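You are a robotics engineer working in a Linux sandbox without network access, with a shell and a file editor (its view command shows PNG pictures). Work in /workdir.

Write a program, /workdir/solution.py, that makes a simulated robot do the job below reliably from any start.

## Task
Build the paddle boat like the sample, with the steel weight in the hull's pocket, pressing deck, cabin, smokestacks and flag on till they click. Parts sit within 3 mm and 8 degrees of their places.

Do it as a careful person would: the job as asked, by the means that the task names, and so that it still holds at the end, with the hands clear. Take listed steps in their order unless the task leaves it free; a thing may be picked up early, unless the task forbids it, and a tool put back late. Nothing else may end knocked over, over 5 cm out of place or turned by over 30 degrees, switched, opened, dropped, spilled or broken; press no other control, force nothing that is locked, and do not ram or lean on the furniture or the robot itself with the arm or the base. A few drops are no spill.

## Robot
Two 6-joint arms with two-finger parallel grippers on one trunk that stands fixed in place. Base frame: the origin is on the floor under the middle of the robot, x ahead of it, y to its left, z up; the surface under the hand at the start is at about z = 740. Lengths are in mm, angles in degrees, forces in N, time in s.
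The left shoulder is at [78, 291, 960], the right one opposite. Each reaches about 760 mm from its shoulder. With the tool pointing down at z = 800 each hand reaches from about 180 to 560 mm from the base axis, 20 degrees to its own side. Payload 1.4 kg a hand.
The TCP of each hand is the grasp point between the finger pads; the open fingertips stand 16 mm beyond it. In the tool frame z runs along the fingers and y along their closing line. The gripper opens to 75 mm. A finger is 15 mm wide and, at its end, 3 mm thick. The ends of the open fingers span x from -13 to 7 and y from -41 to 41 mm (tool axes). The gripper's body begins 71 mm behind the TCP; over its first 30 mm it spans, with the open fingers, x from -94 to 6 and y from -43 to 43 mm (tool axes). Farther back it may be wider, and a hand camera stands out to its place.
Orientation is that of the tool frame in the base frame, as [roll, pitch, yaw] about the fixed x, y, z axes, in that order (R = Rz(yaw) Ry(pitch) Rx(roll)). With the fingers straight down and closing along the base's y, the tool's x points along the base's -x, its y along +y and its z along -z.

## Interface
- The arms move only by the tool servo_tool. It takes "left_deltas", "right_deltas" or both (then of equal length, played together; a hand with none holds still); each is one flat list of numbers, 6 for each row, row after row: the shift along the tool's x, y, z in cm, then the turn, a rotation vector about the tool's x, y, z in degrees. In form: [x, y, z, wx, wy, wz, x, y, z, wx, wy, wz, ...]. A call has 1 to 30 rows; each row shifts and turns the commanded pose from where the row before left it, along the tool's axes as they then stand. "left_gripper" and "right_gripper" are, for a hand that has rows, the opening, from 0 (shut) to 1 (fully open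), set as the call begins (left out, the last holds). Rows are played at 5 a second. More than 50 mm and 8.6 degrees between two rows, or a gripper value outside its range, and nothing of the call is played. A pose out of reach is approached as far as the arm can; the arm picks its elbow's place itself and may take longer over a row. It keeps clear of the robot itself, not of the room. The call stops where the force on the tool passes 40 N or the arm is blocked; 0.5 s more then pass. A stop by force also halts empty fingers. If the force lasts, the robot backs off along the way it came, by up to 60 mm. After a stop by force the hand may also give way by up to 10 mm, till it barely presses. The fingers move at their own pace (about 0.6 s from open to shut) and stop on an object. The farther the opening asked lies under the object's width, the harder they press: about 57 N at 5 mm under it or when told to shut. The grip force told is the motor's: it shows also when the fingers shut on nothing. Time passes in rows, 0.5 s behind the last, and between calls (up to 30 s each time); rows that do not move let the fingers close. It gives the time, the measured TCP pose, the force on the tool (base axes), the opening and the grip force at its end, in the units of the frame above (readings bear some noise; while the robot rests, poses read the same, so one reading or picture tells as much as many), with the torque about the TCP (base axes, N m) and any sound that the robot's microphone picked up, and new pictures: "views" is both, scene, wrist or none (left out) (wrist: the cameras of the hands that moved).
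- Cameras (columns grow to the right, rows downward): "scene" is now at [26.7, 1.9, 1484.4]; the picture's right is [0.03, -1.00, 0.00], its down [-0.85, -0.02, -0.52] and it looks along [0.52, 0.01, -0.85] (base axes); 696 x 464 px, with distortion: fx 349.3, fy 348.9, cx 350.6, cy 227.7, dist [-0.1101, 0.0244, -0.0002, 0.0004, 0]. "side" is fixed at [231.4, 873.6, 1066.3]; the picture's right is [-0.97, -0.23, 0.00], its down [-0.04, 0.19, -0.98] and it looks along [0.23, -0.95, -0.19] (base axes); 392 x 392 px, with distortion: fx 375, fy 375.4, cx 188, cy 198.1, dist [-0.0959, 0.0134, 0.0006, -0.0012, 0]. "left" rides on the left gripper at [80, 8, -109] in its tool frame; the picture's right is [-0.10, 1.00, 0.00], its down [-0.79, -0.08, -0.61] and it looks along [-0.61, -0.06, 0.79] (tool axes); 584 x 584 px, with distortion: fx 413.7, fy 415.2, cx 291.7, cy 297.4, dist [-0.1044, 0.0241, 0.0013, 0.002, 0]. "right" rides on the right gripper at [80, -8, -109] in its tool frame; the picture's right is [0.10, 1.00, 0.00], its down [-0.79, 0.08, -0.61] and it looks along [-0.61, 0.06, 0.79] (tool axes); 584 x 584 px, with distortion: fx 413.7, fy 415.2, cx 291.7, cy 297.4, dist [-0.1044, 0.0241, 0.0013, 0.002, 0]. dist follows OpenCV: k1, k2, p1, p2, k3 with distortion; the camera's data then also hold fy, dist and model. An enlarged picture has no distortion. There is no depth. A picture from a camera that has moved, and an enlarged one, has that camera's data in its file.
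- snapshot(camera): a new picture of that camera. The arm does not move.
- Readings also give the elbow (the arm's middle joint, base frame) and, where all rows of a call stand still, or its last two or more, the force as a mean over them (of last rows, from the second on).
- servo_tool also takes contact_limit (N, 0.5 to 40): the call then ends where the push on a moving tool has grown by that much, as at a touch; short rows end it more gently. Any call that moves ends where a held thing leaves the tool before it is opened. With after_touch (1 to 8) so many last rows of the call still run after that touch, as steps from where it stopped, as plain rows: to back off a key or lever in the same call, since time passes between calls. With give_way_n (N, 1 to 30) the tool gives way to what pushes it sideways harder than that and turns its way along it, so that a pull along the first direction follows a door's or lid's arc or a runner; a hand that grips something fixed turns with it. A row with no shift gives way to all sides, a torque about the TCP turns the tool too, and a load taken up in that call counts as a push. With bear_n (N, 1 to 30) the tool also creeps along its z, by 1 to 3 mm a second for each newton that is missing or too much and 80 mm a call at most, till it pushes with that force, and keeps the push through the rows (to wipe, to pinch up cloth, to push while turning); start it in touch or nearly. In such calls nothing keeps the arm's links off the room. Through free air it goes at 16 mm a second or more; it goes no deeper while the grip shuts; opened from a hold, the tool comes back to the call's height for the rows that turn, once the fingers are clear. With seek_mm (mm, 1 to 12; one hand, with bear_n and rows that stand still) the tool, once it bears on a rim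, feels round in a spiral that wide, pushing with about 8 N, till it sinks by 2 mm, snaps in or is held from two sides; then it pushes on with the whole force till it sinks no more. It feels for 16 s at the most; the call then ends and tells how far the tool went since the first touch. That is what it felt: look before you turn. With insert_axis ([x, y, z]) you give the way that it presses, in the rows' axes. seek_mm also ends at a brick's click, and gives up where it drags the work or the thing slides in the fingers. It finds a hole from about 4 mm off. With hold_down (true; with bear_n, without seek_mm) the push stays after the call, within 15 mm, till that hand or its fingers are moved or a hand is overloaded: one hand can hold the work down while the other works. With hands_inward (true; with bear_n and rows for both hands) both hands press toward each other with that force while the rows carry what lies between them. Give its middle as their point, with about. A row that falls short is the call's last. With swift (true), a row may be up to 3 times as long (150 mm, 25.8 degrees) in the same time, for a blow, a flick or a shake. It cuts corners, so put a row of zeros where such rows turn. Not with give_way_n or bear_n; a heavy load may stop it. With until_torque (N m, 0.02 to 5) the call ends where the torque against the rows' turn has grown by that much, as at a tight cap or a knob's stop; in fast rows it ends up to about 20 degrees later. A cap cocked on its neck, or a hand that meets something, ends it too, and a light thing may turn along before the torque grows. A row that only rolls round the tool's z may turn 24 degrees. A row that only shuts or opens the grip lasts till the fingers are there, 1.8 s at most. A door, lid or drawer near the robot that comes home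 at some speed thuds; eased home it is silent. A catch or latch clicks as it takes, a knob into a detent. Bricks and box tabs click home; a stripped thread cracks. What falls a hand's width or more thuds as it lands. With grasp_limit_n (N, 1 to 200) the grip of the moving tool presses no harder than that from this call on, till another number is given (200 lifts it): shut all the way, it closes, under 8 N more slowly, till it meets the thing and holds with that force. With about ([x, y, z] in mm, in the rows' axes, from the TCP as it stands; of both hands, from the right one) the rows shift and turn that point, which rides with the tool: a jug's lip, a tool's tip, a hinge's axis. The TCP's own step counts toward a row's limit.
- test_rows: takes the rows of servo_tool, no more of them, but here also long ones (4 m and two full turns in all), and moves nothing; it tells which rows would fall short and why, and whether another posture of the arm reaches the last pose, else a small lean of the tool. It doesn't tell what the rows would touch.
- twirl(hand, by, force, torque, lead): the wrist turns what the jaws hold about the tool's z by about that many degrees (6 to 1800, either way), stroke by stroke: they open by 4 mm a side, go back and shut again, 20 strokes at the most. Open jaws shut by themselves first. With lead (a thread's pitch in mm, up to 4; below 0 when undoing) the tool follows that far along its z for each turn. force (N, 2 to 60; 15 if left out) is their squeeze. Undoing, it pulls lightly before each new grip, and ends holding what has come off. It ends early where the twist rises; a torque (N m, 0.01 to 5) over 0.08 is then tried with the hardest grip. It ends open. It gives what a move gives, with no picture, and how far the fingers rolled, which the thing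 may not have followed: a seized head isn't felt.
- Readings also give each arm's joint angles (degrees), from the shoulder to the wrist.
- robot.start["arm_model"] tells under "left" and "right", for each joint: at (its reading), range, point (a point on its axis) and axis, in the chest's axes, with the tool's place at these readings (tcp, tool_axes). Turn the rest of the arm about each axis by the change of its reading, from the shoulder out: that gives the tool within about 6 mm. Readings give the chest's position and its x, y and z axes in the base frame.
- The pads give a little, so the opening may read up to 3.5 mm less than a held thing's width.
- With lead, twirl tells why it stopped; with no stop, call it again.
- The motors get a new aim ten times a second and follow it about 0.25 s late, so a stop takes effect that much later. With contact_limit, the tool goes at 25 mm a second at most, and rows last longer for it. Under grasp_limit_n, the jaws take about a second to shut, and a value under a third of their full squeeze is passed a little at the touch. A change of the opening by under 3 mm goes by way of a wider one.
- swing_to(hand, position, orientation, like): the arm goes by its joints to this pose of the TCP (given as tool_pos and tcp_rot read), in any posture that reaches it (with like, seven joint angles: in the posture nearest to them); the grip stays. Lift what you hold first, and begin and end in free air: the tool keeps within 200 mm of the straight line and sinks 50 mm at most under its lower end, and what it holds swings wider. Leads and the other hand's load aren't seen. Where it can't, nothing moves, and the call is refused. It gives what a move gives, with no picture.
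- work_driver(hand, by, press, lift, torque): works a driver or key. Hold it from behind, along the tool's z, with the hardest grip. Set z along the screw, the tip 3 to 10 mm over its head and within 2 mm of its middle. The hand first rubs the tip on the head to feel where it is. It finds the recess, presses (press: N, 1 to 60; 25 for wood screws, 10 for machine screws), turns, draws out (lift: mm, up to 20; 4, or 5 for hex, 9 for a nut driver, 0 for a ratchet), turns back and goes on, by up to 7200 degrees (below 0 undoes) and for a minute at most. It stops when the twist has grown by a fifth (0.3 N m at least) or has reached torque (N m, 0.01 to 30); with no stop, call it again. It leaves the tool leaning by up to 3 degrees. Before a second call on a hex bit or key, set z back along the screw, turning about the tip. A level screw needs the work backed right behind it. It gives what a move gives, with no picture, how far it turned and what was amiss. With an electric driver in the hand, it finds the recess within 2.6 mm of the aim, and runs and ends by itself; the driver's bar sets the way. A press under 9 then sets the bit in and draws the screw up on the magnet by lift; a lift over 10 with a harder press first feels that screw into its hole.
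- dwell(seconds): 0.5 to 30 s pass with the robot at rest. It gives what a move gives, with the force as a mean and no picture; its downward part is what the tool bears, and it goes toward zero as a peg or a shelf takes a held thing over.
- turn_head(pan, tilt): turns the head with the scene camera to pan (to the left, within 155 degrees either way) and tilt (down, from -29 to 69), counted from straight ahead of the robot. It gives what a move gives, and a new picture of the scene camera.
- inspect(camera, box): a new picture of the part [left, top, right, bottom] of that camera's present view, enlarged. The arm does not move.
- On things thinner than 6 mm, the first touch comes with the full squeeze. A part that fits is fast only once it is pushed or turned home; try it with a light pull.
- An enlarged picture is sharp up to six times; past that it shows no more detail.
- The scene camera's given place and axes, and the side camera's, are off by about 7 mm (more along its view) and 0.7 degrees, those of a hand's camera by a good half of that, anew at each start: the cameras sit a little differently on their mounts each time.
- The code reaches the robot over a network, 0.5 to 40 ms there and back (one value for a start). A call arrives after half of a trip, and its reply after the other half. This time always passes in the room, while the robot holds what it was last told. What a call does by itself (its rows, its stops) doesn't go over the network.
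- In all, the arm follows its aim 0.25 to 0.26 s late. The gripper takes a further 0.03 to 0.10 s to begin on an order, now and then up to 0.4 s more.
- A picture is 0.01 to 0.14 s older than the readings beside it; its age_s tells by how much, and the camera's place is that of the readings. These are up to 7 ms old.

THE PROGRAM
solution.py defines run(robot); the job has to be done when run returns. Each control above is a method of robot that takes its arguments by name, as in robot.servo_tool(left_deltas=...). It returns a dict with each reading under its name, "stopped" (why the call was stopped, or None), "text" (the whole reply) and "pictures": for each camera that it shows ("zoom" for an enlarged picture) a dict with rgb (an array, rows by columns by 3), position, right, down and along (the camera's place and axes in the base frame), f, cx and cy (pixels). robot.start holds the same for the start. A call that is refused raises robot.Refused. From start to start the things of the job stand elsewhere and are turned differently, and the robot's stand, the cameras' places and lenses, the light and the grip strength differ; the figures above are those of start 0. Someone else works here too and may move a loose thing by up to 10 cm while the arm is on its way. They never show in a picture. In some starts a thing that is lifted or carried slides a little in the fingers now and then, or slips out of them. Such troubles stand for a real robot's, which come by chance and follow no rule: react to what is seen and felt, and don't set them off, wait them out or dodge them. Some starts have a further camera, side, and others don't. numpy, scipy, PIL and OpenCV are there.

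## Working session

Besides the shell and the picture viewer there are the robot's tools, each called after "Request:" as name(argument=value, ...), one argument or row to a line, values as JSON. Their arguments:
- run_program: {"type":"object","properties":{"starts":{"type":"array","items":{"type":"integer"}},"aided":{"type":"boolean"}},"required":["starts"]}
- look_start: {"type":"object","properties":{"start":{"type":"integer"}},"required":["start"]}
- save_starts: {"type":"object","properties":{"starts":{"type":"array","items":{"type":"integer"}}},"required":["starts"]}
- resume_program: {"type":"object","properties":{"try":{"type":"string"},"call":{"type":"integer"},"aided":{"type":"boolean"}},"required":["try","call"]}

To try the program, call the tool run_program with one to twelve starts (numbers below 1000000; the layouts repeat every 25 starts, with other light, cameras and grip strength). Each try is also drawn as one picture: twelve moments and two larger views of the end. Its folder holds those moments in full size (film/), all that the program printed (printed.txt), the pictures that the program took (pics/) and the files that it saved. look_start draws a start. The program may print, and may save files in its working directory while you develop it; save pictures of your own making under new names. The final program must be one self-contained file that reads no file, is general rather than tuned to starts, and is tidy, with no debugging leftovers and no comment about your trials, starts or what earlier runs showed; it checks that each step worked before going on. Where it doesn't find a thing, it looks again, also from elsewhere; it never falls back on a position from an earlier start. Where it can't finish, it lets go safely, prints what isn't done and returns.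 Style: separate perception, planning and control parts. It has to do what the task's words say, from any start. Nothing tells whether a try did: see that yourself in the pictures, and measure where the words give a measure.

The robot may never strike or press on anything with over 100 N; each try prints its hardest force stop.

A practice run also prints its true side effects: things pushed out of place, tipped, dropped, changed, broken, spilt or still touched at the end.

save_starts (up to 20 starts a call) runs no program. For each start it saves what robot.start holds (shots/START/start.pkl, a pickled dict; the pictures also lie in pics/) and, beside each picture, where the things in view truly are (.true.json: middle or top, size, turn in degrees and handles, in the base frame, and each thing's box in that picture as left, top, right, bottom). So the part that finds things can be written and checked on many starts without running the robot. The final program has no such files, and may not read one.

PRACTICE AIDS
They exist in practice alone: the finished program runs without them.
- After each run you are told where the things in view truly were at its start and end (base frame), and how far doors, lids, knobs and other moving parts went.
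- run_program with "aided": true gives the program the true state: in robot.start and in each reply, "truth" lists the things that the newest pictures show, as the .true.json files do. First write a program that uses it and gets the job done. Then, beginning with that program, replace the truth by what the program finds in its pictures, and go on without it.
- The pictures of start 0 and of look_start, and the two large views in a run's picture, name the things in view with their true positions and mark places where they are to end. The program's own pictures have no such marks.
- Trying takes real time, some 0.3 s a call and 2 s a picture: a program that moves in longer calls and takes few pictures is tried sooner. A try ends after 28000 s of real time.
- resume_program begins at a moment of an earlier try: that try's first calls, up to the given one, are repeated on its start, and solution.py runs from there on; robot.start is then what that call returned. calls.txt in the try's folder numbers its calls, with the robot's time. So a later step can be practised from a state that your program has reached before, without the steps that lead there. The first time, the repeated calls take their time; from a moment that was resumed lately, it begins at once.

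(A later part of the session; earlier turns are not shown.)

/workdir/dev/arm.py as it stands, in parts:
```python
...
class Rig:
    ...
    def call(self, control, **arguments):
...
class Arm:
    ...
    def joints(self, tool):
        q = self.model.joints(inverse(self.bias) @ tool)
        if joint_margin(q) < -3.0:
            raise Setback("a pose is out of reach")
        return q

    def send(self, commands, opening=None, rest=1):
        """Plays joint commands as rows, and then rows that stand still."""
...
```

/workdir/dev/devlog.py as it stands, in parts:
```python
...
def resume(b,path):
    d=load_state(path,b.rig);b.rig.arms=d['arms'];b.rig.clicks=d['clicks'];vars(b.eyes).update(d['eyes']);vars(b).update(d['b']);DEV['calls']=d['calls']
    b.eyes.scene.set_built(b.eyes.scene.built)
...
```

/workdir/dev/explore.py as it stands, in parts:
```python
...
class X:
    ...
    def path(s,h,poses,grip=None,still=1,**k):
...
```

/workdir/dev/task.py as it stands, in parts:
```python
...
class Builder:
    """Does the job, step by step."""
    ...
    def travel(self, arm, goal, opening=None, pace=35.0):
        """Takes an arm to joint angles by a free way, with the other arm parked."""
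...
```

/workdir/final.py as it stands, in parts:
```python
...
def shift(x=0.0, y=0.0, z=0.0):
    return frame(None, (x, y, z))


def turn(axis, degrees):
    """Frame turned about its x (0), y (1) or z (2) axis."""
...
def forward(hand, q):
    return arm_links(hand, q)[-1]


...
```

```bash
cd /workdir; cut -c10- runs/020_start55/log.txt | sed 's/\. / /g;s/\.\]/]/g;s/  */ /g'
```

```text
 q [34.2 55 63.2 45.1 91 0.7]
 amp 0.00 n 0 d2 0.14 dq [ 1 1 0 -1 -0 0] lag [10 14 0 -0 10 -4] F [-2.5 -2.5 0.7]
 amp 0.00 n 0 d2 -0.23 dq [ 4 -2 -53 47 -1 -2] lag [ 6 -21 53 -47 11 -2] F [-4 -2.1 -1.1]
 amp 0.00 n 0 d2 -0.46 dq [ -0 -1 -11 20 10 -0] lag [ 6 -43 65 -67 1 -2] F [ 0.2 -0.8 0.3]
 amp 0.00 n 0 d2 -0.48 dq [ 1 1 -0 -1 -0 0] lag [ 6 -46 65 -67 1 -2] F [-0.9 -0.8 0 ]
 amp 0.00 n 0 d2 0.31 dq [ -1 9 30 -29 0 -1] lag [ 7 25 34 -38 0 -1] F [-4.8 -3.4 0.6]
 amp 0.00 n 0 d2 0.41 dq [-0 -1 -1 -2 0 -0] lag [ 8 36 35 -35 0 -1] F [-3.8 -2.8 0.4]
 amp 0.00 n 0 d2 0.11 dq [ 2 -9 2 3 -0 1] lag [ 6 14 34 -38 1 -2] F [3.6 2.5 0.5]
 amp 0.00 n 0 d2 0.23 dq [ 1 7 -0 -8 -0 0] lag [ 5 19 34 -29 1 -3] F [2.3 0.6 0.9]
 amp 0.00 n 0 d2 0.04 dq [-1 -0 -3 6 0 -0] lag [ 6 1 37 -36 1 -2] F [-1.8 -1.7 -0.1]
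 amp 0.00 n 0 d2 0.44 dq [ -0 16 -26 24 -0 -0] lag [ 6 25 62 -60 1 -2] F [-5.2 -4.1 0.3]
 amp 0.00 n 0 d2 0.32 dq [ 5 7 -21 9 1 2] lag [ 1 6 84 -69 -1 -4] F [-6.5 -4.5 0.5]
 amp 0.00 n 0 d2 -0.50 dq [ 0 -8 22 -38 -4 -0] lag [ 1 -67 62 -30 3 -4] F [ 4.5 2.9 -0.2]
 amp 0.15 n 4 d2 0.36 dq [-3 -6 3 -9 1 3] lag [ 7 35 0 -9 -3 -1] F [0.8 0.3 0.3]
 amp 0.15 n 4 d2 -0.47 dq [ -1 -1 -12 17 -4 -1] lag [ 9 -46 12 -27 0 -1] F [ 0.3 -0.6 -0.9]
 amp 0.15 n 4 d2 0.23 dq [-0 2 0 9 4 0] lag [ 9 22 12 -36 -4 -1] F [-1.9 -1 -0.4]
 amp 0.15 n 4 d2 -0.32 dq [ 1 -4 8 -41 -4 0] lag [ 8 -30 4 6 0 -1] F [3.3 1.7 0.3]
 amp 0.15 n 4 d2 0.36 dq [ 10 11 -29 43 4 0] lag [ -2 27 32 -37 -4 -1] F [0.5 0 0.4]
 amp 0.15 n 4 d2 0.04 dq [-4 -1 -0 0 -1 -1] lag [ 2 -4 32 -37 -2 0] F [-0.3 -0.1 -0.5]
 amp 0.15 n 4 d2 -0.20 dq [ -6 -0 -21 27 1 1] lag [ 8 -28 54 -64 -4 -1] F [-3.7 -2.9 -0.7]
 amp 0.15 n 4 d2 -0.08 dq [ 3 1 -0 -1 -1 -3] lag [ 5 -16 54 -64 -3 2] F [-3.8 -3.7 -0.5]
 amp 0.15 n 4 d2 -0.47 dq [ -4 -1 2 -35 -3 2] lag [ 9 -55 52 -28 0 -1] F [2.2 1 0.5]
 amp 0.15 n 4 d2 -0.38 dq [ 0 1 20 -10 -0 0] lag [ 9 -46 32 -18 0 -1] F [2.6 1.4 0.2]
 amp 0.15 n 4 d2 0.17 dq [ 0 1 1 -0 4 0] lag [ 8 8 31 -18 -4 -1] F [2 0.5 1.5]
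 amp 0.15 n 4 d2 0.15 dq [ 3 -0 9 -11 -0 1] lag [ 5 6 22 -7 -3 -2] F [-1 -0.9 0.7]
 amp 0.15 n 10 d2 0.12 dq [-6 -3 -1 -1 1 1] lag [ 14 14 22 -18 3 2] F [ 4.2 3.1 -0.8]
 amp 0.15 n 10 d2 -0.12 dq [ 10 4 -16 12 4 0] lag [ 3 -13 38 -30 -1 2] F [-3.3 -2.7 -0.8]
 amp 0.15 n 10 d2 0.50 dq [ 0 28 -24 17 -0 0] lag [ 3 21 62 -47 -0 2] F [-6 -3.7 0 ]
 amp 0.15 n 10 d2 0.48 dq [ -5 8 -10 2 -1 -2] lag [ 9 12 72 -49 1 4] F [-2.6 -0.9 -0.2]
 amp 0.15 n 10 d2 0.19 dq [ -1 1 11 -10 0 -1] lag [ 10 -19 62 -38 0 4] F [-3.5 -2.4 0.2]
 amp 0.15 n 10 d2 0.15 dq [11 -4 2 -0 -0 0] lag [ -1 -18 60 -38 1 4] F [-1.6 -1.8 -0.5]
 amp 0.15 n 10 d2 0.19 dq [-11 -1 0 1 0 -0] lag [ 10 -14 59 -39 1 4] F [-0.3 0.2 0.1]
 amp 0.15 n 10 d2 -0.11 dq [ 1 1 -49 50 -0 0] lag [ 9 -44 109 -89 1 4] F [-1.5 -1.1 -0.2]
 amp 0.15 n 10 d2 -0.36 dq [ 6 0 2 -26 11 2] lag [ 3 -70 107 -62 -10 1] F [-0.2 -0.5 -0.5]
 amp 0.15 n 10 d2 0.22 dq [ -8 -1 89 -50 -11 -3] lag [ 11 -10 18 -12 0 5] F [-2.5 -2.7 -1.3]
 amp 0.15 n 10 d2 0.03 dq [ -0 5 -64 36 0 -0] lag [ 11 -35 82 -48 0 5] F [-3.2 -1.6 -0.9]
 amp 0.15 n 10 d2 -0.19 dq [ -3 -6 -47 42 1 3] lag [ 15 -50 129 -90 -1 2] F [1.4 1.1 0.8]
 amp 0.00 n 0 d2 -0.01 dq [0 0 0 0 0 0] lag [ 6 -9 21 -21 1 2] F [-5.3 -4 0.1]
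 amp 0.00 n 0 d2 0.39 dq [ 1 0 0 -10 -0 0] lag [ 5 31 21 -11 1 2] F [-2 -0.6 0.4]
 amp 0.00 n 0 d2 0.43 dq [-0 1 -0 -1 0 -0] lag [ 5 35 21 -10 1 2] F [-1.5 -1 0.3]
 amp 0.00 n 0 d2 -0.14 dq [ -0 0 -79 70 0 -0] lag [ 5 -23 100 -80 1 2] F [-5.8 -3.9 0.6]
 amp 0.00 n 0 d2 0.07 dq [-2 -1 -0 0 0 -1] lag [ 7 -1 101 -81 1 3] F [-2 -0.4 0.2]
 amp 0.00 n 0 d2 -0.18 dq [ 1 0 -0 -0 -0 0] lag [ 7 -26 101 -81 1 3] F [-3 -1.7 0.5]
 amp 0.00 n 0 d2 0.09 dq [ -0 1 20 -40 0 -0] lag [ 7 0 80 -40 1 3] F [2.7 2.6 2.3]
 amp 0.00 n 0 d2 -0.16 dq [0 0 0 0 0 0] lag [ 7 -25 80 -40 1 3] F [-1 -0.3 -0.1]
 amp 0.00 n 0 d2 -0.11 dq [0 0 0 0 0 0] lag [ 7 -20 80 -40 1 3] F [-2 -0.2 -0.3]
 amp 0.00 n 0 d2 0.39 dq [-1 1 0 -0 0 -0] lag [ 8 29 80 -40 1 3] F [-2.5 -1.3 1.3]
 amp 0.00 n 0 d2 -0.27 dq [ 2 -2 -2 8 -0 1] lag [ 6 -35 82 -48 1 2] F [ 0.3 0.6 -0.5]
 amp 0.00 n 0 d2 0.12 dq [ 5 -1 9 31 1 2] lag [ 1 6 73 -78 -0 0] F [ 1 1.9 -0.7]
```

```bash
cd /workdir; cat > solution.py <<'E'
import sys;sys.path.insert(0,'/workdir/dev')
from task import *
from scipy.spatial.transform import Rotation as Ro
def run(robot):
    b=Builder(robot);resume(b,'/workdir/runs/018_start55/c023.pkl')
    a=b.rig.arms['right'];rng=np.random.default_rng(0);rec=[]
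    def test(tag,j,amp,n=14):
        base=a.command.copy();L=[];D=[];F=[]
        for i in range(n):
            c=base.copy();c[j]+=amp*(-1)**i*rng.uniform(.6,1);q=a.q;a.send([c]);L.append(base-a.q);D.append(a.q-q);F.append(a.force)
        a.send([base])
        log(tag,'j',j+1,'q',a.q.round(0),'mean lag',np.mean(L[2:],0)*100,'sd dq',np.std(D[2:],0)*100,'F',np.mean(F,0),np.std(F,0))
    def swing():
        M=forward('right',a.command);q=a.q
        r=b.rig.call('swing_to',hand='right',position=M[:3,3].tolist(),orientation=Ro.from_matrix(M[:3,:3]).as_euler('xyz',degrees=True).tolist())
        log('swung',a.q-q,a.command-a.q)
    b.travel(a,a.joints(shift(-19,0,50)@turn(2,120)@turn(1,-15)@TOOL_DOWN));a.send([a.q])
    test('plain',1,.3);swing();test('swung',1,.3);test('swung',5,.3);test('swung',4,.3);test('swung',3,.3);test('swung',0,.15)
    for t in (40,0):
        b.travel(a,a.joints(shift(-19,0,50)@turn(2,120)@turn(1,-t)@TOOL_DOWN));a.send([a.q]);test('tilt %d'%t,1,.3)
    b.travel(a,a.joints(shift(150,-60,50)@turn(2,100)@turn(1,-10)@TOOL_DOWN));a.send([a.q]);test('near',1,.3)
E
```

```text
(no output)
```

Request:
resume_program(
  try="018_start55",
  call=23,
)

```text
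start 55: the program crashed; ended at 158 s after 110 calls; force stops 0; side effects: none; picture: runs/021_start55/film.png
truly, at the start (base frame, mm): steel weight middle [383.0, 78.0, 757.0], turned -111.0 degrees; paddle wheel axle middle [455.0, 319.0, 769.0], turned -118.0 degrees; orange life ring middle [344.0, -87.0, 757.0], turned 146.0 degrees; white deck middle [551.0, 151.0, 764.0], turned 108.0 degrees; yellow cabin middle [571.0, -1.0, 768.0], turned -4.0 degrees; red smokestack middle [373.0, 17.0, 765.0], turned 120.0 degrees; red smokestack middle [456.0, -311.0, 765.0], turned 64.0 degrees; green flag middle [334.0, -210.0, 775.0], turned -174.0 degrees; red pennant middle [370.0, 395.0, 782.0], turned -90.0 degrees; red pennant middle [370.0, 458.0, 782.0], turned -90.0 degrees; purple pail middle [372.0, 532.0, 766.0], turned -90.0 degrees; yellow hopper middle [440.0, 398.0, 773.0], turned -90.0 degrees; green sieve middle [432.0, 493.0, 760.0], turned -90.0 degrees; sample mill middle [543.0, 439.0, 878.0], turned -90.0 degrees; blue hull middle [475.0, -44.0, 766.0], turned -90.0 degrees; boat work board middle [468.0, -50.0, 750.0], turned -90.0 degrees
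truly, at the end (base frame, mm): steel weight middle [383.0, 78.0, 757.0], turned -111.0 degrees; paddle wheel axle middle [455.0, 319.0, 769.0], turned -118.0 degrees; orange life ring middle [344.0, -87.0, 757.0], turned 146.0 degrees; white deck middle [551.0, 151.0, 764.0], turned 108.0 degrees; yellow cabin middle [550.0, 34.0, 768.0], turned -9.0 degrees; red smokestack middle [373.0, 17.0, 765.0], turned 120.0 degrees; red smokestack middle [456.0, -311.0, 765.0], turned 64.0 degrees; green flag middle [334.0, -210.0, 775.0], turned -174.0 degrees; blue hull middle [475.0, -43.0, 766.0], turned -90.0 degrees; boat work board middle [467.0, -50.0, 750.0], turned -90.0 degrees; sample boat middle [545.0, -293.0, 793.0], turned -90.0 degrees; red pennant middle [370.0, 395.0, 782.0], turned -90.0 degrees; yellow hopper middle [440.0, 398.0, 773.0], turned -90.0 degrees; sample mill middle [543.0, 439.0, 878.0], turned -90.0 degrees; red pennant middle [370.0, 458.0, 782.0], turned -90.0 degrees
Traceback (most recent call last):
  File "solution.py", line 20, in run
    b.travel(a,a.joints(shift(-19,0,50)@turn(2,120)@turn(1,-t)@TOOL_DOWN));a.send([a.q]);test('tilt %d'%t,1,.3)
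               ~~~~~~~~^^^^^^^^^^^^^^^^^^^^^^^^^^^^^^^^^^^^^^^^^^^^^^^^^^
  File "/workdir/dev/arm.py", line 73, in joints
    raise Setback("a pose is out of reach")
arm.Setback: a pose is out of reach
```

```bash
cd /workdir; cut -c10- runs/021_start55/log.txt | sed 's/\. / /g;s/\.\]/]/g;s/  */ /g'
```

```text
 plain j 2 q [34 55 63 46 91 1] mean lag [ 4.3 -2.6 67.2 -42.5 7.9 -6.8] sd dq [ 4.6 5.5 20.1 11.2 2.9 4.1] F [-1.3 -1.1 0.2] [2.2 1.5 0.8]
 swung [-0.1 -0.1 0.5 -0.2 -0 -0.1] [ 0.1 -0 -0 -0 0.1 -0 ]
 swung j 2 q [34 55 64 46 91 1] mean lag [ 5 -7.5 -20.2 12.8 1.8 -7.6] sd dq [ 6.7 2.9 18 24.6 4.5 4 ] F [ 1.4 0.6 -0.4] [3 2.2 0.6]
 swung j 6 q [34 55 64 46 91 1] mean lag [ 7.6 -3.8 -40.2 10.7 1.6 8.3] sd dq [1.6 1.3 1 2.8 0.3 0.5] F [ 1.1 0.7 -0.1] [1.7 1.2 0.6]
 swung j 5 q [34 55 64 46 91 1] mean lag [ 8.5 -1.4 -37.4 9.8 14.5 8.5] sd dq [ 5.3 1.2 1.8 1 15.4 2.9] F [-1.1 -0.8 -0.3] [1.5 1 0.5]
 swung j 4 q [34 55 64 45 91 1] mean lag [ 7.7 -1.4 -21.2 16.7 10.5 8.8] sd dq [ 3 2.1 11.1 16.3 6.5 1.3] F [1.2 0.8 0.2] [3.6 2.2 0.5]
 swung j 1 q [34 55 64 45 91 1] mean lag [ 6.9 -0.9 -34.4 40.1 1.1 8.2] sd dq [15.7 1.4 2 3.5 0.7 1.4] F [-0.7 -0.7 -0.3] [1 1 0.5]
 tilt 40 j 2 q [ 35 37 105 -2 93 1] mean lag [ 7.6 6 1.2 14.1 1.4 2.1] sd dq [ 6 5.5 3.9 17.5 1.3 2.8] F [-0.5 -0.6 0.2] [1.8 1.3 0.8]
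```

```bash
cd /workdir && cp dev_solution.py solution.py && cat solution.py && wc -l dev/*.py && cat build.py && cat lg.sh
```

```text
import sys;sys.path.insert(0,'/workdir/dev')
from task import *
RESUME=None
def run(robot):
    b=Builder(robot)
    if RESUME: resume(b,'/workdir/runs/'+RESUME)
    b.build()
   210 dev/arm.py
    61 dev/devlog.py
    52 dev/explore.py
   192 dev/eyes.py
   252 dev/fit.py
    83 dev/geom.py
   156 dev/kin.py
    21 dev/kin0.py
   253 dev/models.py
   424 dev/plan.py
    85 dev/pm.py
    93 dev/scene.py
   260 dev/see.py
   175 dev/shapes.py
   285 dev/task.py
    59 dev/tools0.py
    18 dev/truth.py
  2679 total
import re
ORDER=[("Geometry",["geom"]),("The arms' kinematics",["kin"]),("Models of the things",["shapes","models"]),("Perception",["fit","scene","see","eyes"]),("Planning",["plan"]),("Control",["arm"]),("The job",["task"])]
HEAD=open('dev/head.txt').read()
out=[HEAD.rstrip()]
for title,mods in ORDER:
    first=True
    for m in mods:
        L=[];dedent=False
        for l in open(f'dev/{m}.py').read().split('\n'):
            if re.match(r'(import |from \S+ import )',l): continue
            if l.endswith('# dev'):
                dedent=l.split('#')[0].rstrip().endswith(':');continue
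            if dedent: l=l[4:];dedent=False
            L.append(l)
        t='\n'.join(L).strip('\n')
        out.append((f'# ---- {title} '.ljust(120,'-')+'\n\n' if first else '')+t);first=False
open('final.py','w').write('\n\n\n'.join(out)+'\n')
#!/bin/bash
grep -v -e nudge -e "  camera" -e found -e taken -e "  settle" -e checkpoint runs/$1*/log.txt -h | cut -c1-${2:-170}
```

```bash
cd /workdir && cat dev/task.py
```

```text
from eyes import *
from plan import *

TRIES = 9
LINE_UP = 5.0
PRESS_FORCES = (3.0, 5.0, 7.0, 9.0, 12.0, 15.0, 19.0)


def nearest_twin(kind, pose, seat):
    return min((seat @ twin for twin in kind.twins), key=lambda twin: gap(pose, twin)[1])


def seat_error(kind, pose, seat):
    """How a part lies off its seat: sideways and upward in mm, and the angle."""
    angle = gap(pose, nearest_twin(kind, pose, seat))[1]
    if kind.axis is not None:
        angle = np.degrees(np.arccos(min(1.0, abs(pose[:3, kind.axis] @ seat[:3, kind.axis]))))
    return np.linalg.norm(pose[:2, 3] - seat[:2, 3]), pose[2, 3] - seat[2, 3], angle


class Builder:
    """Does the job, step by step."""

    def __init__(self, robot):
        self.rig = Rig(robot)
        self.eyes = Eyes(self.rig)
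        self.arms = []

    @property
    def scene(self):
        return self.eyes.scene

    def park(self, arm):
        if np.abs(arm.q - PARKED).max() > 3.0:
            self.travel(arm, PARKED)

    def travel(self, arm, goal, opening=None, pace=35.0):
        """Takes an arm to joint angles by a free way, with the other arm parked."""
        for other in self.arms:
            if other is not arm and goal is not PARKED:
                self.park(other)
        width = max(arm.opening, opening or 0.0)
        arm.follow(Space(self.scene, self.arms).route(arm, goal, width, arm.held), pace, opening)
        arm.bias = np.eye(4)

    def prepare(self):
        for arm in self.rig.arms.values():
            arm.follow([[PARKED]], opening=75.0)
        self.eyes.survey()
        for hand, arm in self.rig.arms.items():
            start = self.rig.robot.start
            arm.model = ArmModel(hand, self.scene.base, inverse(read_pose(start, hand)) @ reported_pose(start["pictures"][hand]))
        for arm in self.rig.arms.values():
            self.arms.append(arm)
            if not self.calibrate(arm):
                self.park(arm)
                self.arms.remove(arm)

    def calibrate(self, arm):
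        """Shows the hull to the hand's camera from several sides; tells whether the arm can be used."""
        seen, tried = 0, []
        while seen < 3 and len(tried) < 6:
            views = viewpoints(Space(self.scene, self.arms), arm, np.array([0, 0, 14.0]), 200.0 if seen else 250.0, 15.0 if seen else 30.0)
            if not views:
                break
            q = max((view[0] for view in views[:12]), key=lambda q: min((np.linalg.norm(q - other) for other in tried), default=0))
            tried.append(q)
            self.travel(arm, q)
            seen += self.eyes.sight_boats(arm, first=not seen)
        log("calibrated", arm.hand, seen, arm.model.errors)  # dev
        return seen >= 2

    def locate(self, kind, seat):
        """A loose part of a kind; where none is known, the head and then the hands look for one."""
        def known():
            return sorted((part for part in self.scene.loose if part.kind is kind), key=lambda part: gap(part.pose, seat)[0])

        if not known():
            for arm in self.arms:
                self.park(arm)
            self.eyes.survey()
        spots, unseen = list(table_points(115.0)), self.eyes.unseen
        while spots and not known():
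            spot = spots.pop(int(np.argmax([(np.linalg.norm(unseen - spot, axis=1) < 90).sum() for spot in spots])))
            unseen = unseen[np.linalg.norm(unseen - spot, axis=1) > 90]
            space = Space(self.scene, self.arms)
            views = [(ray[2], arm, q) for arm in self.arms for q, ray in viewpoints(space, arm, spot, 230.0, 40.0)[:1]]
            if views:
                _, arm, q = min(views, key=lambda view: view[0])
                self.travel(arm, q, 75.0)
                self.eyes.search(arm, kind)
        if not known():
            raise Setback(f"the {kind.name} was not found")
        return known()[0]

    def grasp(self, transfer, part):
        """Goes to a part and shuts the fingers on it."""
        arm, grip = transfer.arm, transfer.grip
        planned = part.pose
        twin = inverse(planned) @ transfer.pick.pose

        def tool(back=0.0):
            return part.pose @ twin @ grip.pose @ shift(z=-back)

        arm.bias = np.eye(4)
        self.travel(arm, arm.joints(tool(STANDOFF)), transfer.pick.opening)
        for back in (STANDOFF - 12.0, 0.0):
            if not self.eyes.sight(arm, part):
                self.eyes.search(arm, part.kind, lost=part)
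                raise Setback(f"the {part.kind.name} is not where it was")
            if gap(planned, part.pose)[0] > 10.0 or gap(planned, part.pose)[1] > 14.0:
                raise Setback(f"the {part.kind.name} lies otherwise than planned")
            arm.line(tool(back), pace=9.0, tolerance=None if back else 1.3)
        arm.grip(0.0)
        log("gripped", arm.opening, grip.width)  # dev
        if not -4.5 < arm.opening - grip.width < 2.5:
            arm.grip(transfer.pick.opening)
            raise Setback(f"the grip on the {part.kind.name} failed")
        self.scene.loose.remove(part)
        slid = np.clip((inverse(arm.tool) @ tool())[:3, 3], -3.0, 3.0) * [1, 0, 1]
        arm.held, arm.width = Part(part.kind, shift(*slid) @ inverse(grip.pose)), grip.width

    def check_held(self, arm, seat):
        """Looks at the held part; returns how far it is from its seat."""
        if not (arm.holding and self.eyes.sight_held(arm, seat)):
            raise Setback(f"the {arm.held.kind.name} does not show in the hand")
        return -arm.miss(seat @ inverse(arm.held.pose), arm.held.pose[:3, 3])

    def carry(self, arm, seat, height):
        """Lifts the held part and brings it over a seat."""
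        arm.line(shift(z=14.0) @ arm.tool, pace=6.0)
        arm.bias = np.eye(4)
        self.travel(arm, arm.joints(shift(z=height) @ seat @ inverse(arm.held.pose)), pace=25.0)

    def line_up(self, arm, seat):
        """Brings the held part a little over its fit, so that sinking will take it in; returns how far over."""
        part, kind = arm.held, arm.held.kind
        weights = np.array([1, 1, 0.2 * kind.play, 0.3, 0.3, 0.0 if kind.axis == 2 else np.radians(kind.shape.radius)])

        def left():
            return arm.aim(shift(z=kind.lead) @ seat @ inverse(part.pose), part.pose[:3, 3], LINE_UP)

        for _ in range(6):
            if np.linalg.norm(left()[0] * weights) > 3.5 or abs(left()[0][2]) > 3.5:
                slope = arm.jacobian(part.pose[:3, 3])[:3, 1]
                arm.line(shift(*(LINE_UP * slope / slope[2] + [0, 0, kind.lead])) @ seat @ inverse(part.pose), pace=6.0)
            arm.settle(left, weights, 0.8 * kind.play)
            height = self.check_held(arm, seat)[2] - kind.lead
            log("lined", height, left()[0])  # dev
            if np.linalg.norm(left()[0] * weights) < kind.play:
                break
        return max(height, 0.0)

    def engage(self, arm, seat):
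        """Gets the held part started in its fit; returns the seat as it was felt."""
        kind = arm.held.kind
        aim = Aim(seat[:3, 3] - (arm.tool @ arm.model.mount)[:3, 3], kind.play)
        self.check_held(arm, seat)
        for _ in range(10):
            spot = aim.best()
            height = self.line_up(arm, shift(*spot) @ seat)
            for depth in (height + 4.0, 4.0):
                arm.sink(depth, arm.held.pose[:3, 3])
                off = self.check_held(arm, seat)
                log("sunk", spot, off, arm.force)  # dev
                if off[2] < kind.lead - 2.0:
                    return shift(*spot) @ seat
                if np.linalg.norm(off[:2] - spot) > 2.0 * kind.play:
                    break
            aim.missed(off[:2])
            arm.line(shift(z=6.0) @ arm.tool, pace=4.0)
        raise Setback(f"the {kind.name} does not go in")

    def lower(self, arm, seat):
        """Lowers the held part to the middle of a loose fit."""
        for _ in range(4):
            arm.line(shift(z=-1.5) @ seat @ inverse(arm.held.pose), pace=2.5)
            off = self.check_held(arm, seat)
            log("lowered", off, arm.force)  # dev
            if np.linalg.norm(off[:2]) < 1.3:
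                return
            arm.line(shift(*(-off[:2]), 3.0) @ arm.tool, pace=2.5)
        arm.line(shift(z=-1.5) @ seat @ inverse(arm.held.pose), pace=2.5)

    def press(self, arm, seat):
        """Lowers the held part into a tight fit and presses harder and harder, till it clicks."""
        clicks, goal, point = self.rig.clicks, seat @ inverse(arm.held.pose), arm.held.pose[:3, 3]
        arm.line(shift(z=-1.5) @ goal, pace=2.5)
        log("lowered", arm.miss(goal, point), arm.force)  # dev
        for force in PRESS_FORCES:
            if self.rig.clicks == clicks:
                arm.push([0, 0, -force], point, goal)
                log("pushed", force, arm.miss(goal, point), arm.force)  # dev
        arm.push([0, 0, 0], point, goal)

    def release(self, arm, opening):
        """Lets go, backs off and looks how the part lies."""
        part = Part(arm.held.kind, arm.tool @ arm.held.pose)
        arm.held = None
        self.scene.loose.append(part)
        arm.grip(opening)
        arm.line(arm.tool @ shift(z=-STANDOFF), pace=8.0)
        if not self.eyes.sight(arm, part, SET_DOWN):
            self.eyes.search(arm, part.kind, lost=part)
            raise Setback(f"the {part.kind.name} did not stay where it was put")
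        return part

    def put_down(self, arm, stop):
        self.carry(arm, stop.pose, HOVER)
        self.eyes.sight_held(arm, stop.pose)
        arm.line(shift(z=-1.5) @ stop.pose @ inverse(arm.held.pose), pace=4.0)
        self.release(arm, stop.opening)

    def fit_in(self, transfer, part):
        """Takes the part that was just grasped to its seat, and enters it in the boat if it then sits right."""
        arm, kind, seat, clicks = transfer.arm, part.kind, transfer.drop.pose, self.rig.clicks
        aside, above, angle = seat_error(kind, part.pose, seat)
        if kind.clicks and aside < 1.8 and above < kind.lead - 1.5 and angle < 5.0:
            felt = nearest_twin(kind, arm.tool @ arm.held.pose, seat)
        else:
            self.carry(arm, seat, HOVER + kind.lead)
            felt = self.engage(arm, seat)
        if kind.clicks:
            self.press(arm, felt)
        else:
            self.lower(arm, felt)
        self.eyes.sight_held(arm, seat)
        part = self.release(arm, transfer.drop.opening)
        aside, above, angle = seat_error(kind, part.pose, seat)
        log("RESULT", kind.name, part.pose[:3, 3] - seat[:3, 3], angle, "clicked", self.rig.clicks > clicks)  # dev
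        if kind.clicks and self.rig.clicks > clicks and np.hypot(aside, above) < 3.0:
            part.pose = nearest_twin(kind, part.pose, seat)
        elif np.hypot(aside, above) > (0.8 if kind.clicks else 2.3) or angle > 4.0:
            raise Setback(f"the {kind.name} does not sit right")
        self.scene.loose.remove(part)
        self.scene.set_built(self.scene.built + [part])

    def recover(self, transfer):
        """After a setback: sets down what the hand still holds, and takes the hand clear."""
        arm = transfer.arm
        if arm.holding:
            self.put_down(arm, Planner(self.scene, self.arms, arm.held).set_aside(transfer))
        elif arm.held is not None:
            log("LOST", arm.tool @ arm.held.pose[:, 3])  # dev
            arm.held = None
            arm.line(shift(z=30.0) @ arm.tool)
        elif Space(self.scene, self.arms).room(arm, arm.q, arm.tool, arm.opening) < 8.0:
            arm.line(arm.tool @ shift(z=-STANDOFF / 2))

    def mount(self, kind, seat):
        """Gets a part of a kind into its seat; tells whether it is there."""
        failed, pending = [], None
        for _ in range(TRIES):
            try:
                if pending is not None:
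                    self.recover(pending)
                    pending = None
                checkpoint(self)  # dev
                part = self.locate(kind, seat)
                transfer = pending = Planner(self.scene, self.arms, part, failed).transfer(seat)
                log("PLAN", kind.name, transfer.arm.hand, transfer.cost, "final", transfer.final, "w", transfer.grip.width, transfer.pick.opening, transfer.drop.opening, part.middle, "tilt", np.degrees(np.arccos([-(s.pose @ transfer.grip.pose)[2, 2] for s in (transfer.pick, transfer.drop)])))  # dev
                self.grasp(transfer, part)
                if transfer.final:
                    self.fit_in(transfer, part)
                    return True
                self.put_down(transfer.arm, transfer.drop)
                pending = None
            except Setback as setback:
                log("SETBACK", setback)  # dev
                print(f"{kind.name}: {setback}")
                failed += [pending] if pending is not None else []
        return False

    def build(self):
        if self.scene is None:  # dev
            self.prepare()
        for kind, seat in BUILD_ORDER[len(self.scene.built):]:
            if not self.mount(kind, seat):
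                break
        for arm in self.arms:
            self.park(arm)


def run(robot):
    Builder(robot).build()
```

```bash
cd /workdir && cat dev/arm.py
```

```text
from kin import *
from devlog import *  # dev


class Setback(Exception):
    """A step did not go as planned."""


class Rig:
    """The robot's controls, its newest readings and the clicks heard so far."""

    def __init__(self, robot):
        self.robot, self.clicks = robot, 0
        self.arms = {hand: Arm(self, hand, robot.start) for hand in HANDS}

    def call(self, control, **arguments):
        try:
            reply = getattr(self.robot, control)(**arguments)
        except self.robot.Refused as refusal:
            raise Setback(f"{control} was refused: {refusal}")
        log_reply(control, reply)  # dev
        if "left_tool_pos" in reply:
            for arm in self.arms.values():
                arm.read(reply)
        self.clicks += any(sound in reply["text"].lower() for sound in ("snap", "click"))
        return reply


def read_pose(reading, hand):
    roll, pitch, yaw = reading[hand + "_tcp_rot"]
    return shift(*reading[hand + "_tool_pos"]) @ turn(2, yaw) @ turn(1, pitch) @ turn(0, roll)


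class Arm:
    """Moves one soft arm by its joints. Poses are true ones in the hull's frame, once the arm has its model."""

    def __init__(self, rig, hand, reading):
        self.rig, self.hand = rig, hand
        self.model, self.bias = None, np.eye(4)
        self.q, self.slack = None, np.zeros(6)
        self.read(reading)
        self.command = self.q.copy()
        self.bands = {1: DEAD_BAND.copy(), -1: DEAD_BAND.copy()}
        self.held, self.width = None, 0.0

    def read(self, reading):
        q = np.delete(reading[self.hand + "_joint angles"], 2)
        told, tool = read_pose(reading, self.hand), forward(self.hand, q)
        weights = np.array([0.16] * 3 + [0.85] * 3)    # the joints' noise over the pose's
        J = jacobian(self.hand, q, (0, 0, 0)) * weights[:, None]
        q = q + np.linalg.solve(J.T @ J + np.eye(6), J.T @ (offset(tool, told) * weights))
        if self.q is not None:
            self.slack = np.clip(self.slack + q - self.q, -BACKLASH, BACKLASH)
        self.q, self.opening = q, reading[self.hand + "_opening"]
        self.force = np.array(reading[self.hand + "_contact_force"])

    @property
    def angles(self):
        """The joints beyond their backlash."""
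        return self.q - self.slack

    @property
    def holding(self):
        return self.held is not None and self.opening > self.width - 4.5

    @property
    def tool(self):
        return self.bias @ self.model.tool(self.angles)

    def joints(self, tool):
        q = self.model.joints(inverse(self.bias) @ tool)
        if joint_margin(q) < -3.0:
            raise Setback("a pose is out of reach")
        return q

    def send(self, commands, opening=None, rest=1):
        """Plays joint commands as rows, and then rows that stand still."""
        rows, reached = [], []
        last = self.command
        for q in list(commands) + list(commands[-1:]) * rest:
            q = np.clip(q, JOINT_LOW - [0, 0, 6, 0, 0, 0], JOINT_HIGH)
            far, turned = gap(forward(self.hand, last), forward(self.hand, q))
            steps = np.linspace(last, q, 2 + int(max(far / 42.0, turned / 7.8)))
            for a, b in zip(steps, steps[1:]):
                rows.append(untwist(inverse(forward(self.hand, a)) @ forward(self.hand, b)) * [0.1, 0.1, 0.1, 1, 1, 1])
                reached.append(b)
            last = q
        for k in range(0, len(rows), 30):
            arguments = {self.hand + "_deltas": np.ravel(rows[k:k + 30]).tolist()}
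            if opening is not None:
                arguments[self.hand + "_gripper"] = float(np.clip(opening / 75.0, 0, 1))
            reply = self.rig.call("servo_tool", **arguments)
            self.command = reached[k:k + 30][-1]
            if reply["stopped"] or "out of reach" in reply["text"]:
                self.command = self.q.copy()
                if "left the tool" in reply["text"]:
                    self.width = np.inf
                raise Setback(reply["stopped"] or "a row was out of reach")

    def lead(self, directions):
        """What friction takes from the command of joints that turn these ways."""
        return np.where(directions > 0, self.bands[1], self.bands[-1]) * directions

    def follow(self, legs, pace=35.0, opening=None, rest=1):
        """Goes along legs, each a list of joint angles, easing in and out of each; pace is in mm a row."""
        commands, last, directions = [], self.angles, np.zeros(6)
        for leg in legs:
            way = np.array([last] + list(leg))
            tools = [forward(self.hand, q) for q in way]
            lengths = [max(*np.array(gap(a, b)) / [pace, min(6.5, pace / 3.0)], 1e-6) for a, b in zip(tools, tools[1:])]
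            along = np.r_[0, np.cumsum(np.maximum(lengths, np.abs(np.diff(way, axis=0)).max(1) / 7.0))]
            count = int(np.ceil(along[-1] + 1.2 * min(along[-1], 1.0)))
            speeds = np.minimum(1.0, 0.35 * np.minimum(np.arange(count) + 1, count - np.arange(count)))
            for s in np.cumsum(speeds) / speeds.sum() * along[-1]:
                q = np.array([np.interp(s, along, column) for column in way.T])
                moving = (np.abs(q - last) > 0.04) | ((directions == 0) & (np.abs(way[-1] - way[0]) > 0.08))
                directions = np.where(moving, np.sign(q - last), directions)
                commands.append(q + BACKLASH * directions + self.lead(directions))
                last = q
        start = self.q
        self.send(commands, opening, rest)
        self.note_friction(np.where(np.abs(self.q - start) > 0.3, directions, 0))

    def note_friction(self, directions):
        lag = (self.command - self.q) * directions
        for way, band in self.bands.items():
            usual = (directions == way) & (np.abs(lag - band) < 0.5)
            band[usual] += 0.25 * (lag - band)[usual]

    def straight(self, start, goal):
        """Joint angles along the straight line between two tool poses."""
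        count = 1 + int(max(np.array(gap(start, goal)) / [10.0, 4.0]))
        return [self.joints(blend(start, goal, t)) for t in np.linspace(0, 1, count + 1)[1:]]

    def line(self, goal, pace=10.0, tolerance=None):
        """Goes straight to a tool pose; with a tolerance, it then works off what friction left."""
        self.follow([self.straight(self.tool, goal)], pace)
        if tolerance is not None:
            self.settle(lambda: (self.miss(goal), self.jacobian((0, 0, 0))), (1, 1, 0.7, 0.4, 0.4, 0.4), tolerance, 6)

    def miss(self, goal, point=(0, 0, 0)):
        """What is left to a goal: the shift of a point in the tool's frame, and the turn; in the hull's axes."""
        return offset(self.tool, goal, point)

    def jacobian(self, point):
        return np.kron(np.eye(2), self.model.footing()[:3, :3]) @ jacobian(self.hand, self.q, point)

    def aim(self, goal, point, hover):
        """What would be left to a goal once the shoulder alone had brought a point to its height, and its Jacobian.

        In place of the height it tells how far the point is from hovering that much over the goal."""
        J, miss = self.jacobian(point), self.miss(goal, point)
        sinking = np.outer(J[:, 1], np.eye(6)[2]) / J[2, 1]
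        sinking[2, 2] = 0.0
        return miss - sinking @ miss + hover * np.eye(6)[2], J - sinking @ J

    def settle(self, left, weights, tolerance, tries=10):
        """Nudges the joints through their friction till what is left, a miss and its Jacobian, is small."""
        weights = np.asarray(weights, float)
        for attempt in range(tries + 1):
            miss, J = left()
            log("    nudge", miss, self.command - self.q)  # dev
            if attempt == tries or np.linalg.norm(miss * weights) < tolerance:
                log("  settle", attempt, miss)  # dev
                return
            step = best_nudge(J * weights[:, None], miss * weights)
            directions, lag = np.sign(step), self.command - self.q
            step += np.abs(directions) * (BACKLASH * directions - self.slack)
            lag = np.where(lag * directions > 0.75 * np.abs(self.lead(directions)), lag, 0.75 * self.lead(directions))
            before = self.q  # dev
            self.send([np.where(directions == 0, self.eased(), self.q + lag + step)])
            log("    nudged", np.round(step * 100), np.round((self.q - before) * 100))  # dev

    def eased(self):
        """Commands that leave the joints where they are, well inside their friction."""
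        return self.q + 0.3 * (self.command - self.q)

    def sink(self, depth, point):
        """Lowers a point by the shoulder alone, which keeps a truer line than all joints together."""
        start, target = self.eased(), self.eased()
        start[1] = max(self.command[1], self.q[1] + 0.7 * self.bands[1][1])
        target[1] = max(self.command[1], self.q[1] + self.bands[1][1]) - depth / self.jacobian(point)[2, 1]
        self.send(list(np.linspace(start, target, 2 + int(depth / 2.5))))

    def push(self, force, point, goal=None):
        """Makes a point of the tool push with a force (hull's axes), from where it is or toward a goal nearby."""
        q = self.q if goal is None else self.joints(goal) + self.slack
        beyond = push_offset(self.hand, q, point, self.model.footing()[:3, :3].T @ np.asarray(force, float))
        target = q + beyond
        count = 1 + int(np.abs(target - self.command).max() / 2.5)
        self.send(list(np.linspace(self.command, target, count + 1)[1:]))

    def grip(self, opening):
        self.send([self.command], opening, rest=0)


JOINT_SETS = [[j for j in range(6) if mask >> j & 1] for mask in range(1, 64)]


def best_nudge(J, miss):
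    """The small step of a few joints that is expected to leave the least, given that each joint moves jerkily."""
    jerk = (np.array([0.09, 0.12, 0.28, 0.08, 0.1, 0.1]) * np.linalg.norm(J, axis=0)) ** 2
    best = (np.inf, None)
    for joints in JOINT_SETS:
        step = np.zeros(6)
        step[joints] = np.linalg.solve(J[:, joints].T @ J[:, joints] + 0.05 * np.eye(len(joints)), J[:, joints].T @ miss)
        left = ((miss - J @ step) ** 2).sum() + jerk[joints].sum() + 0.02 * ((J * step) ** 2).sum()
        if left < best[0]:
            best = (left, step)
    return best[1]
```

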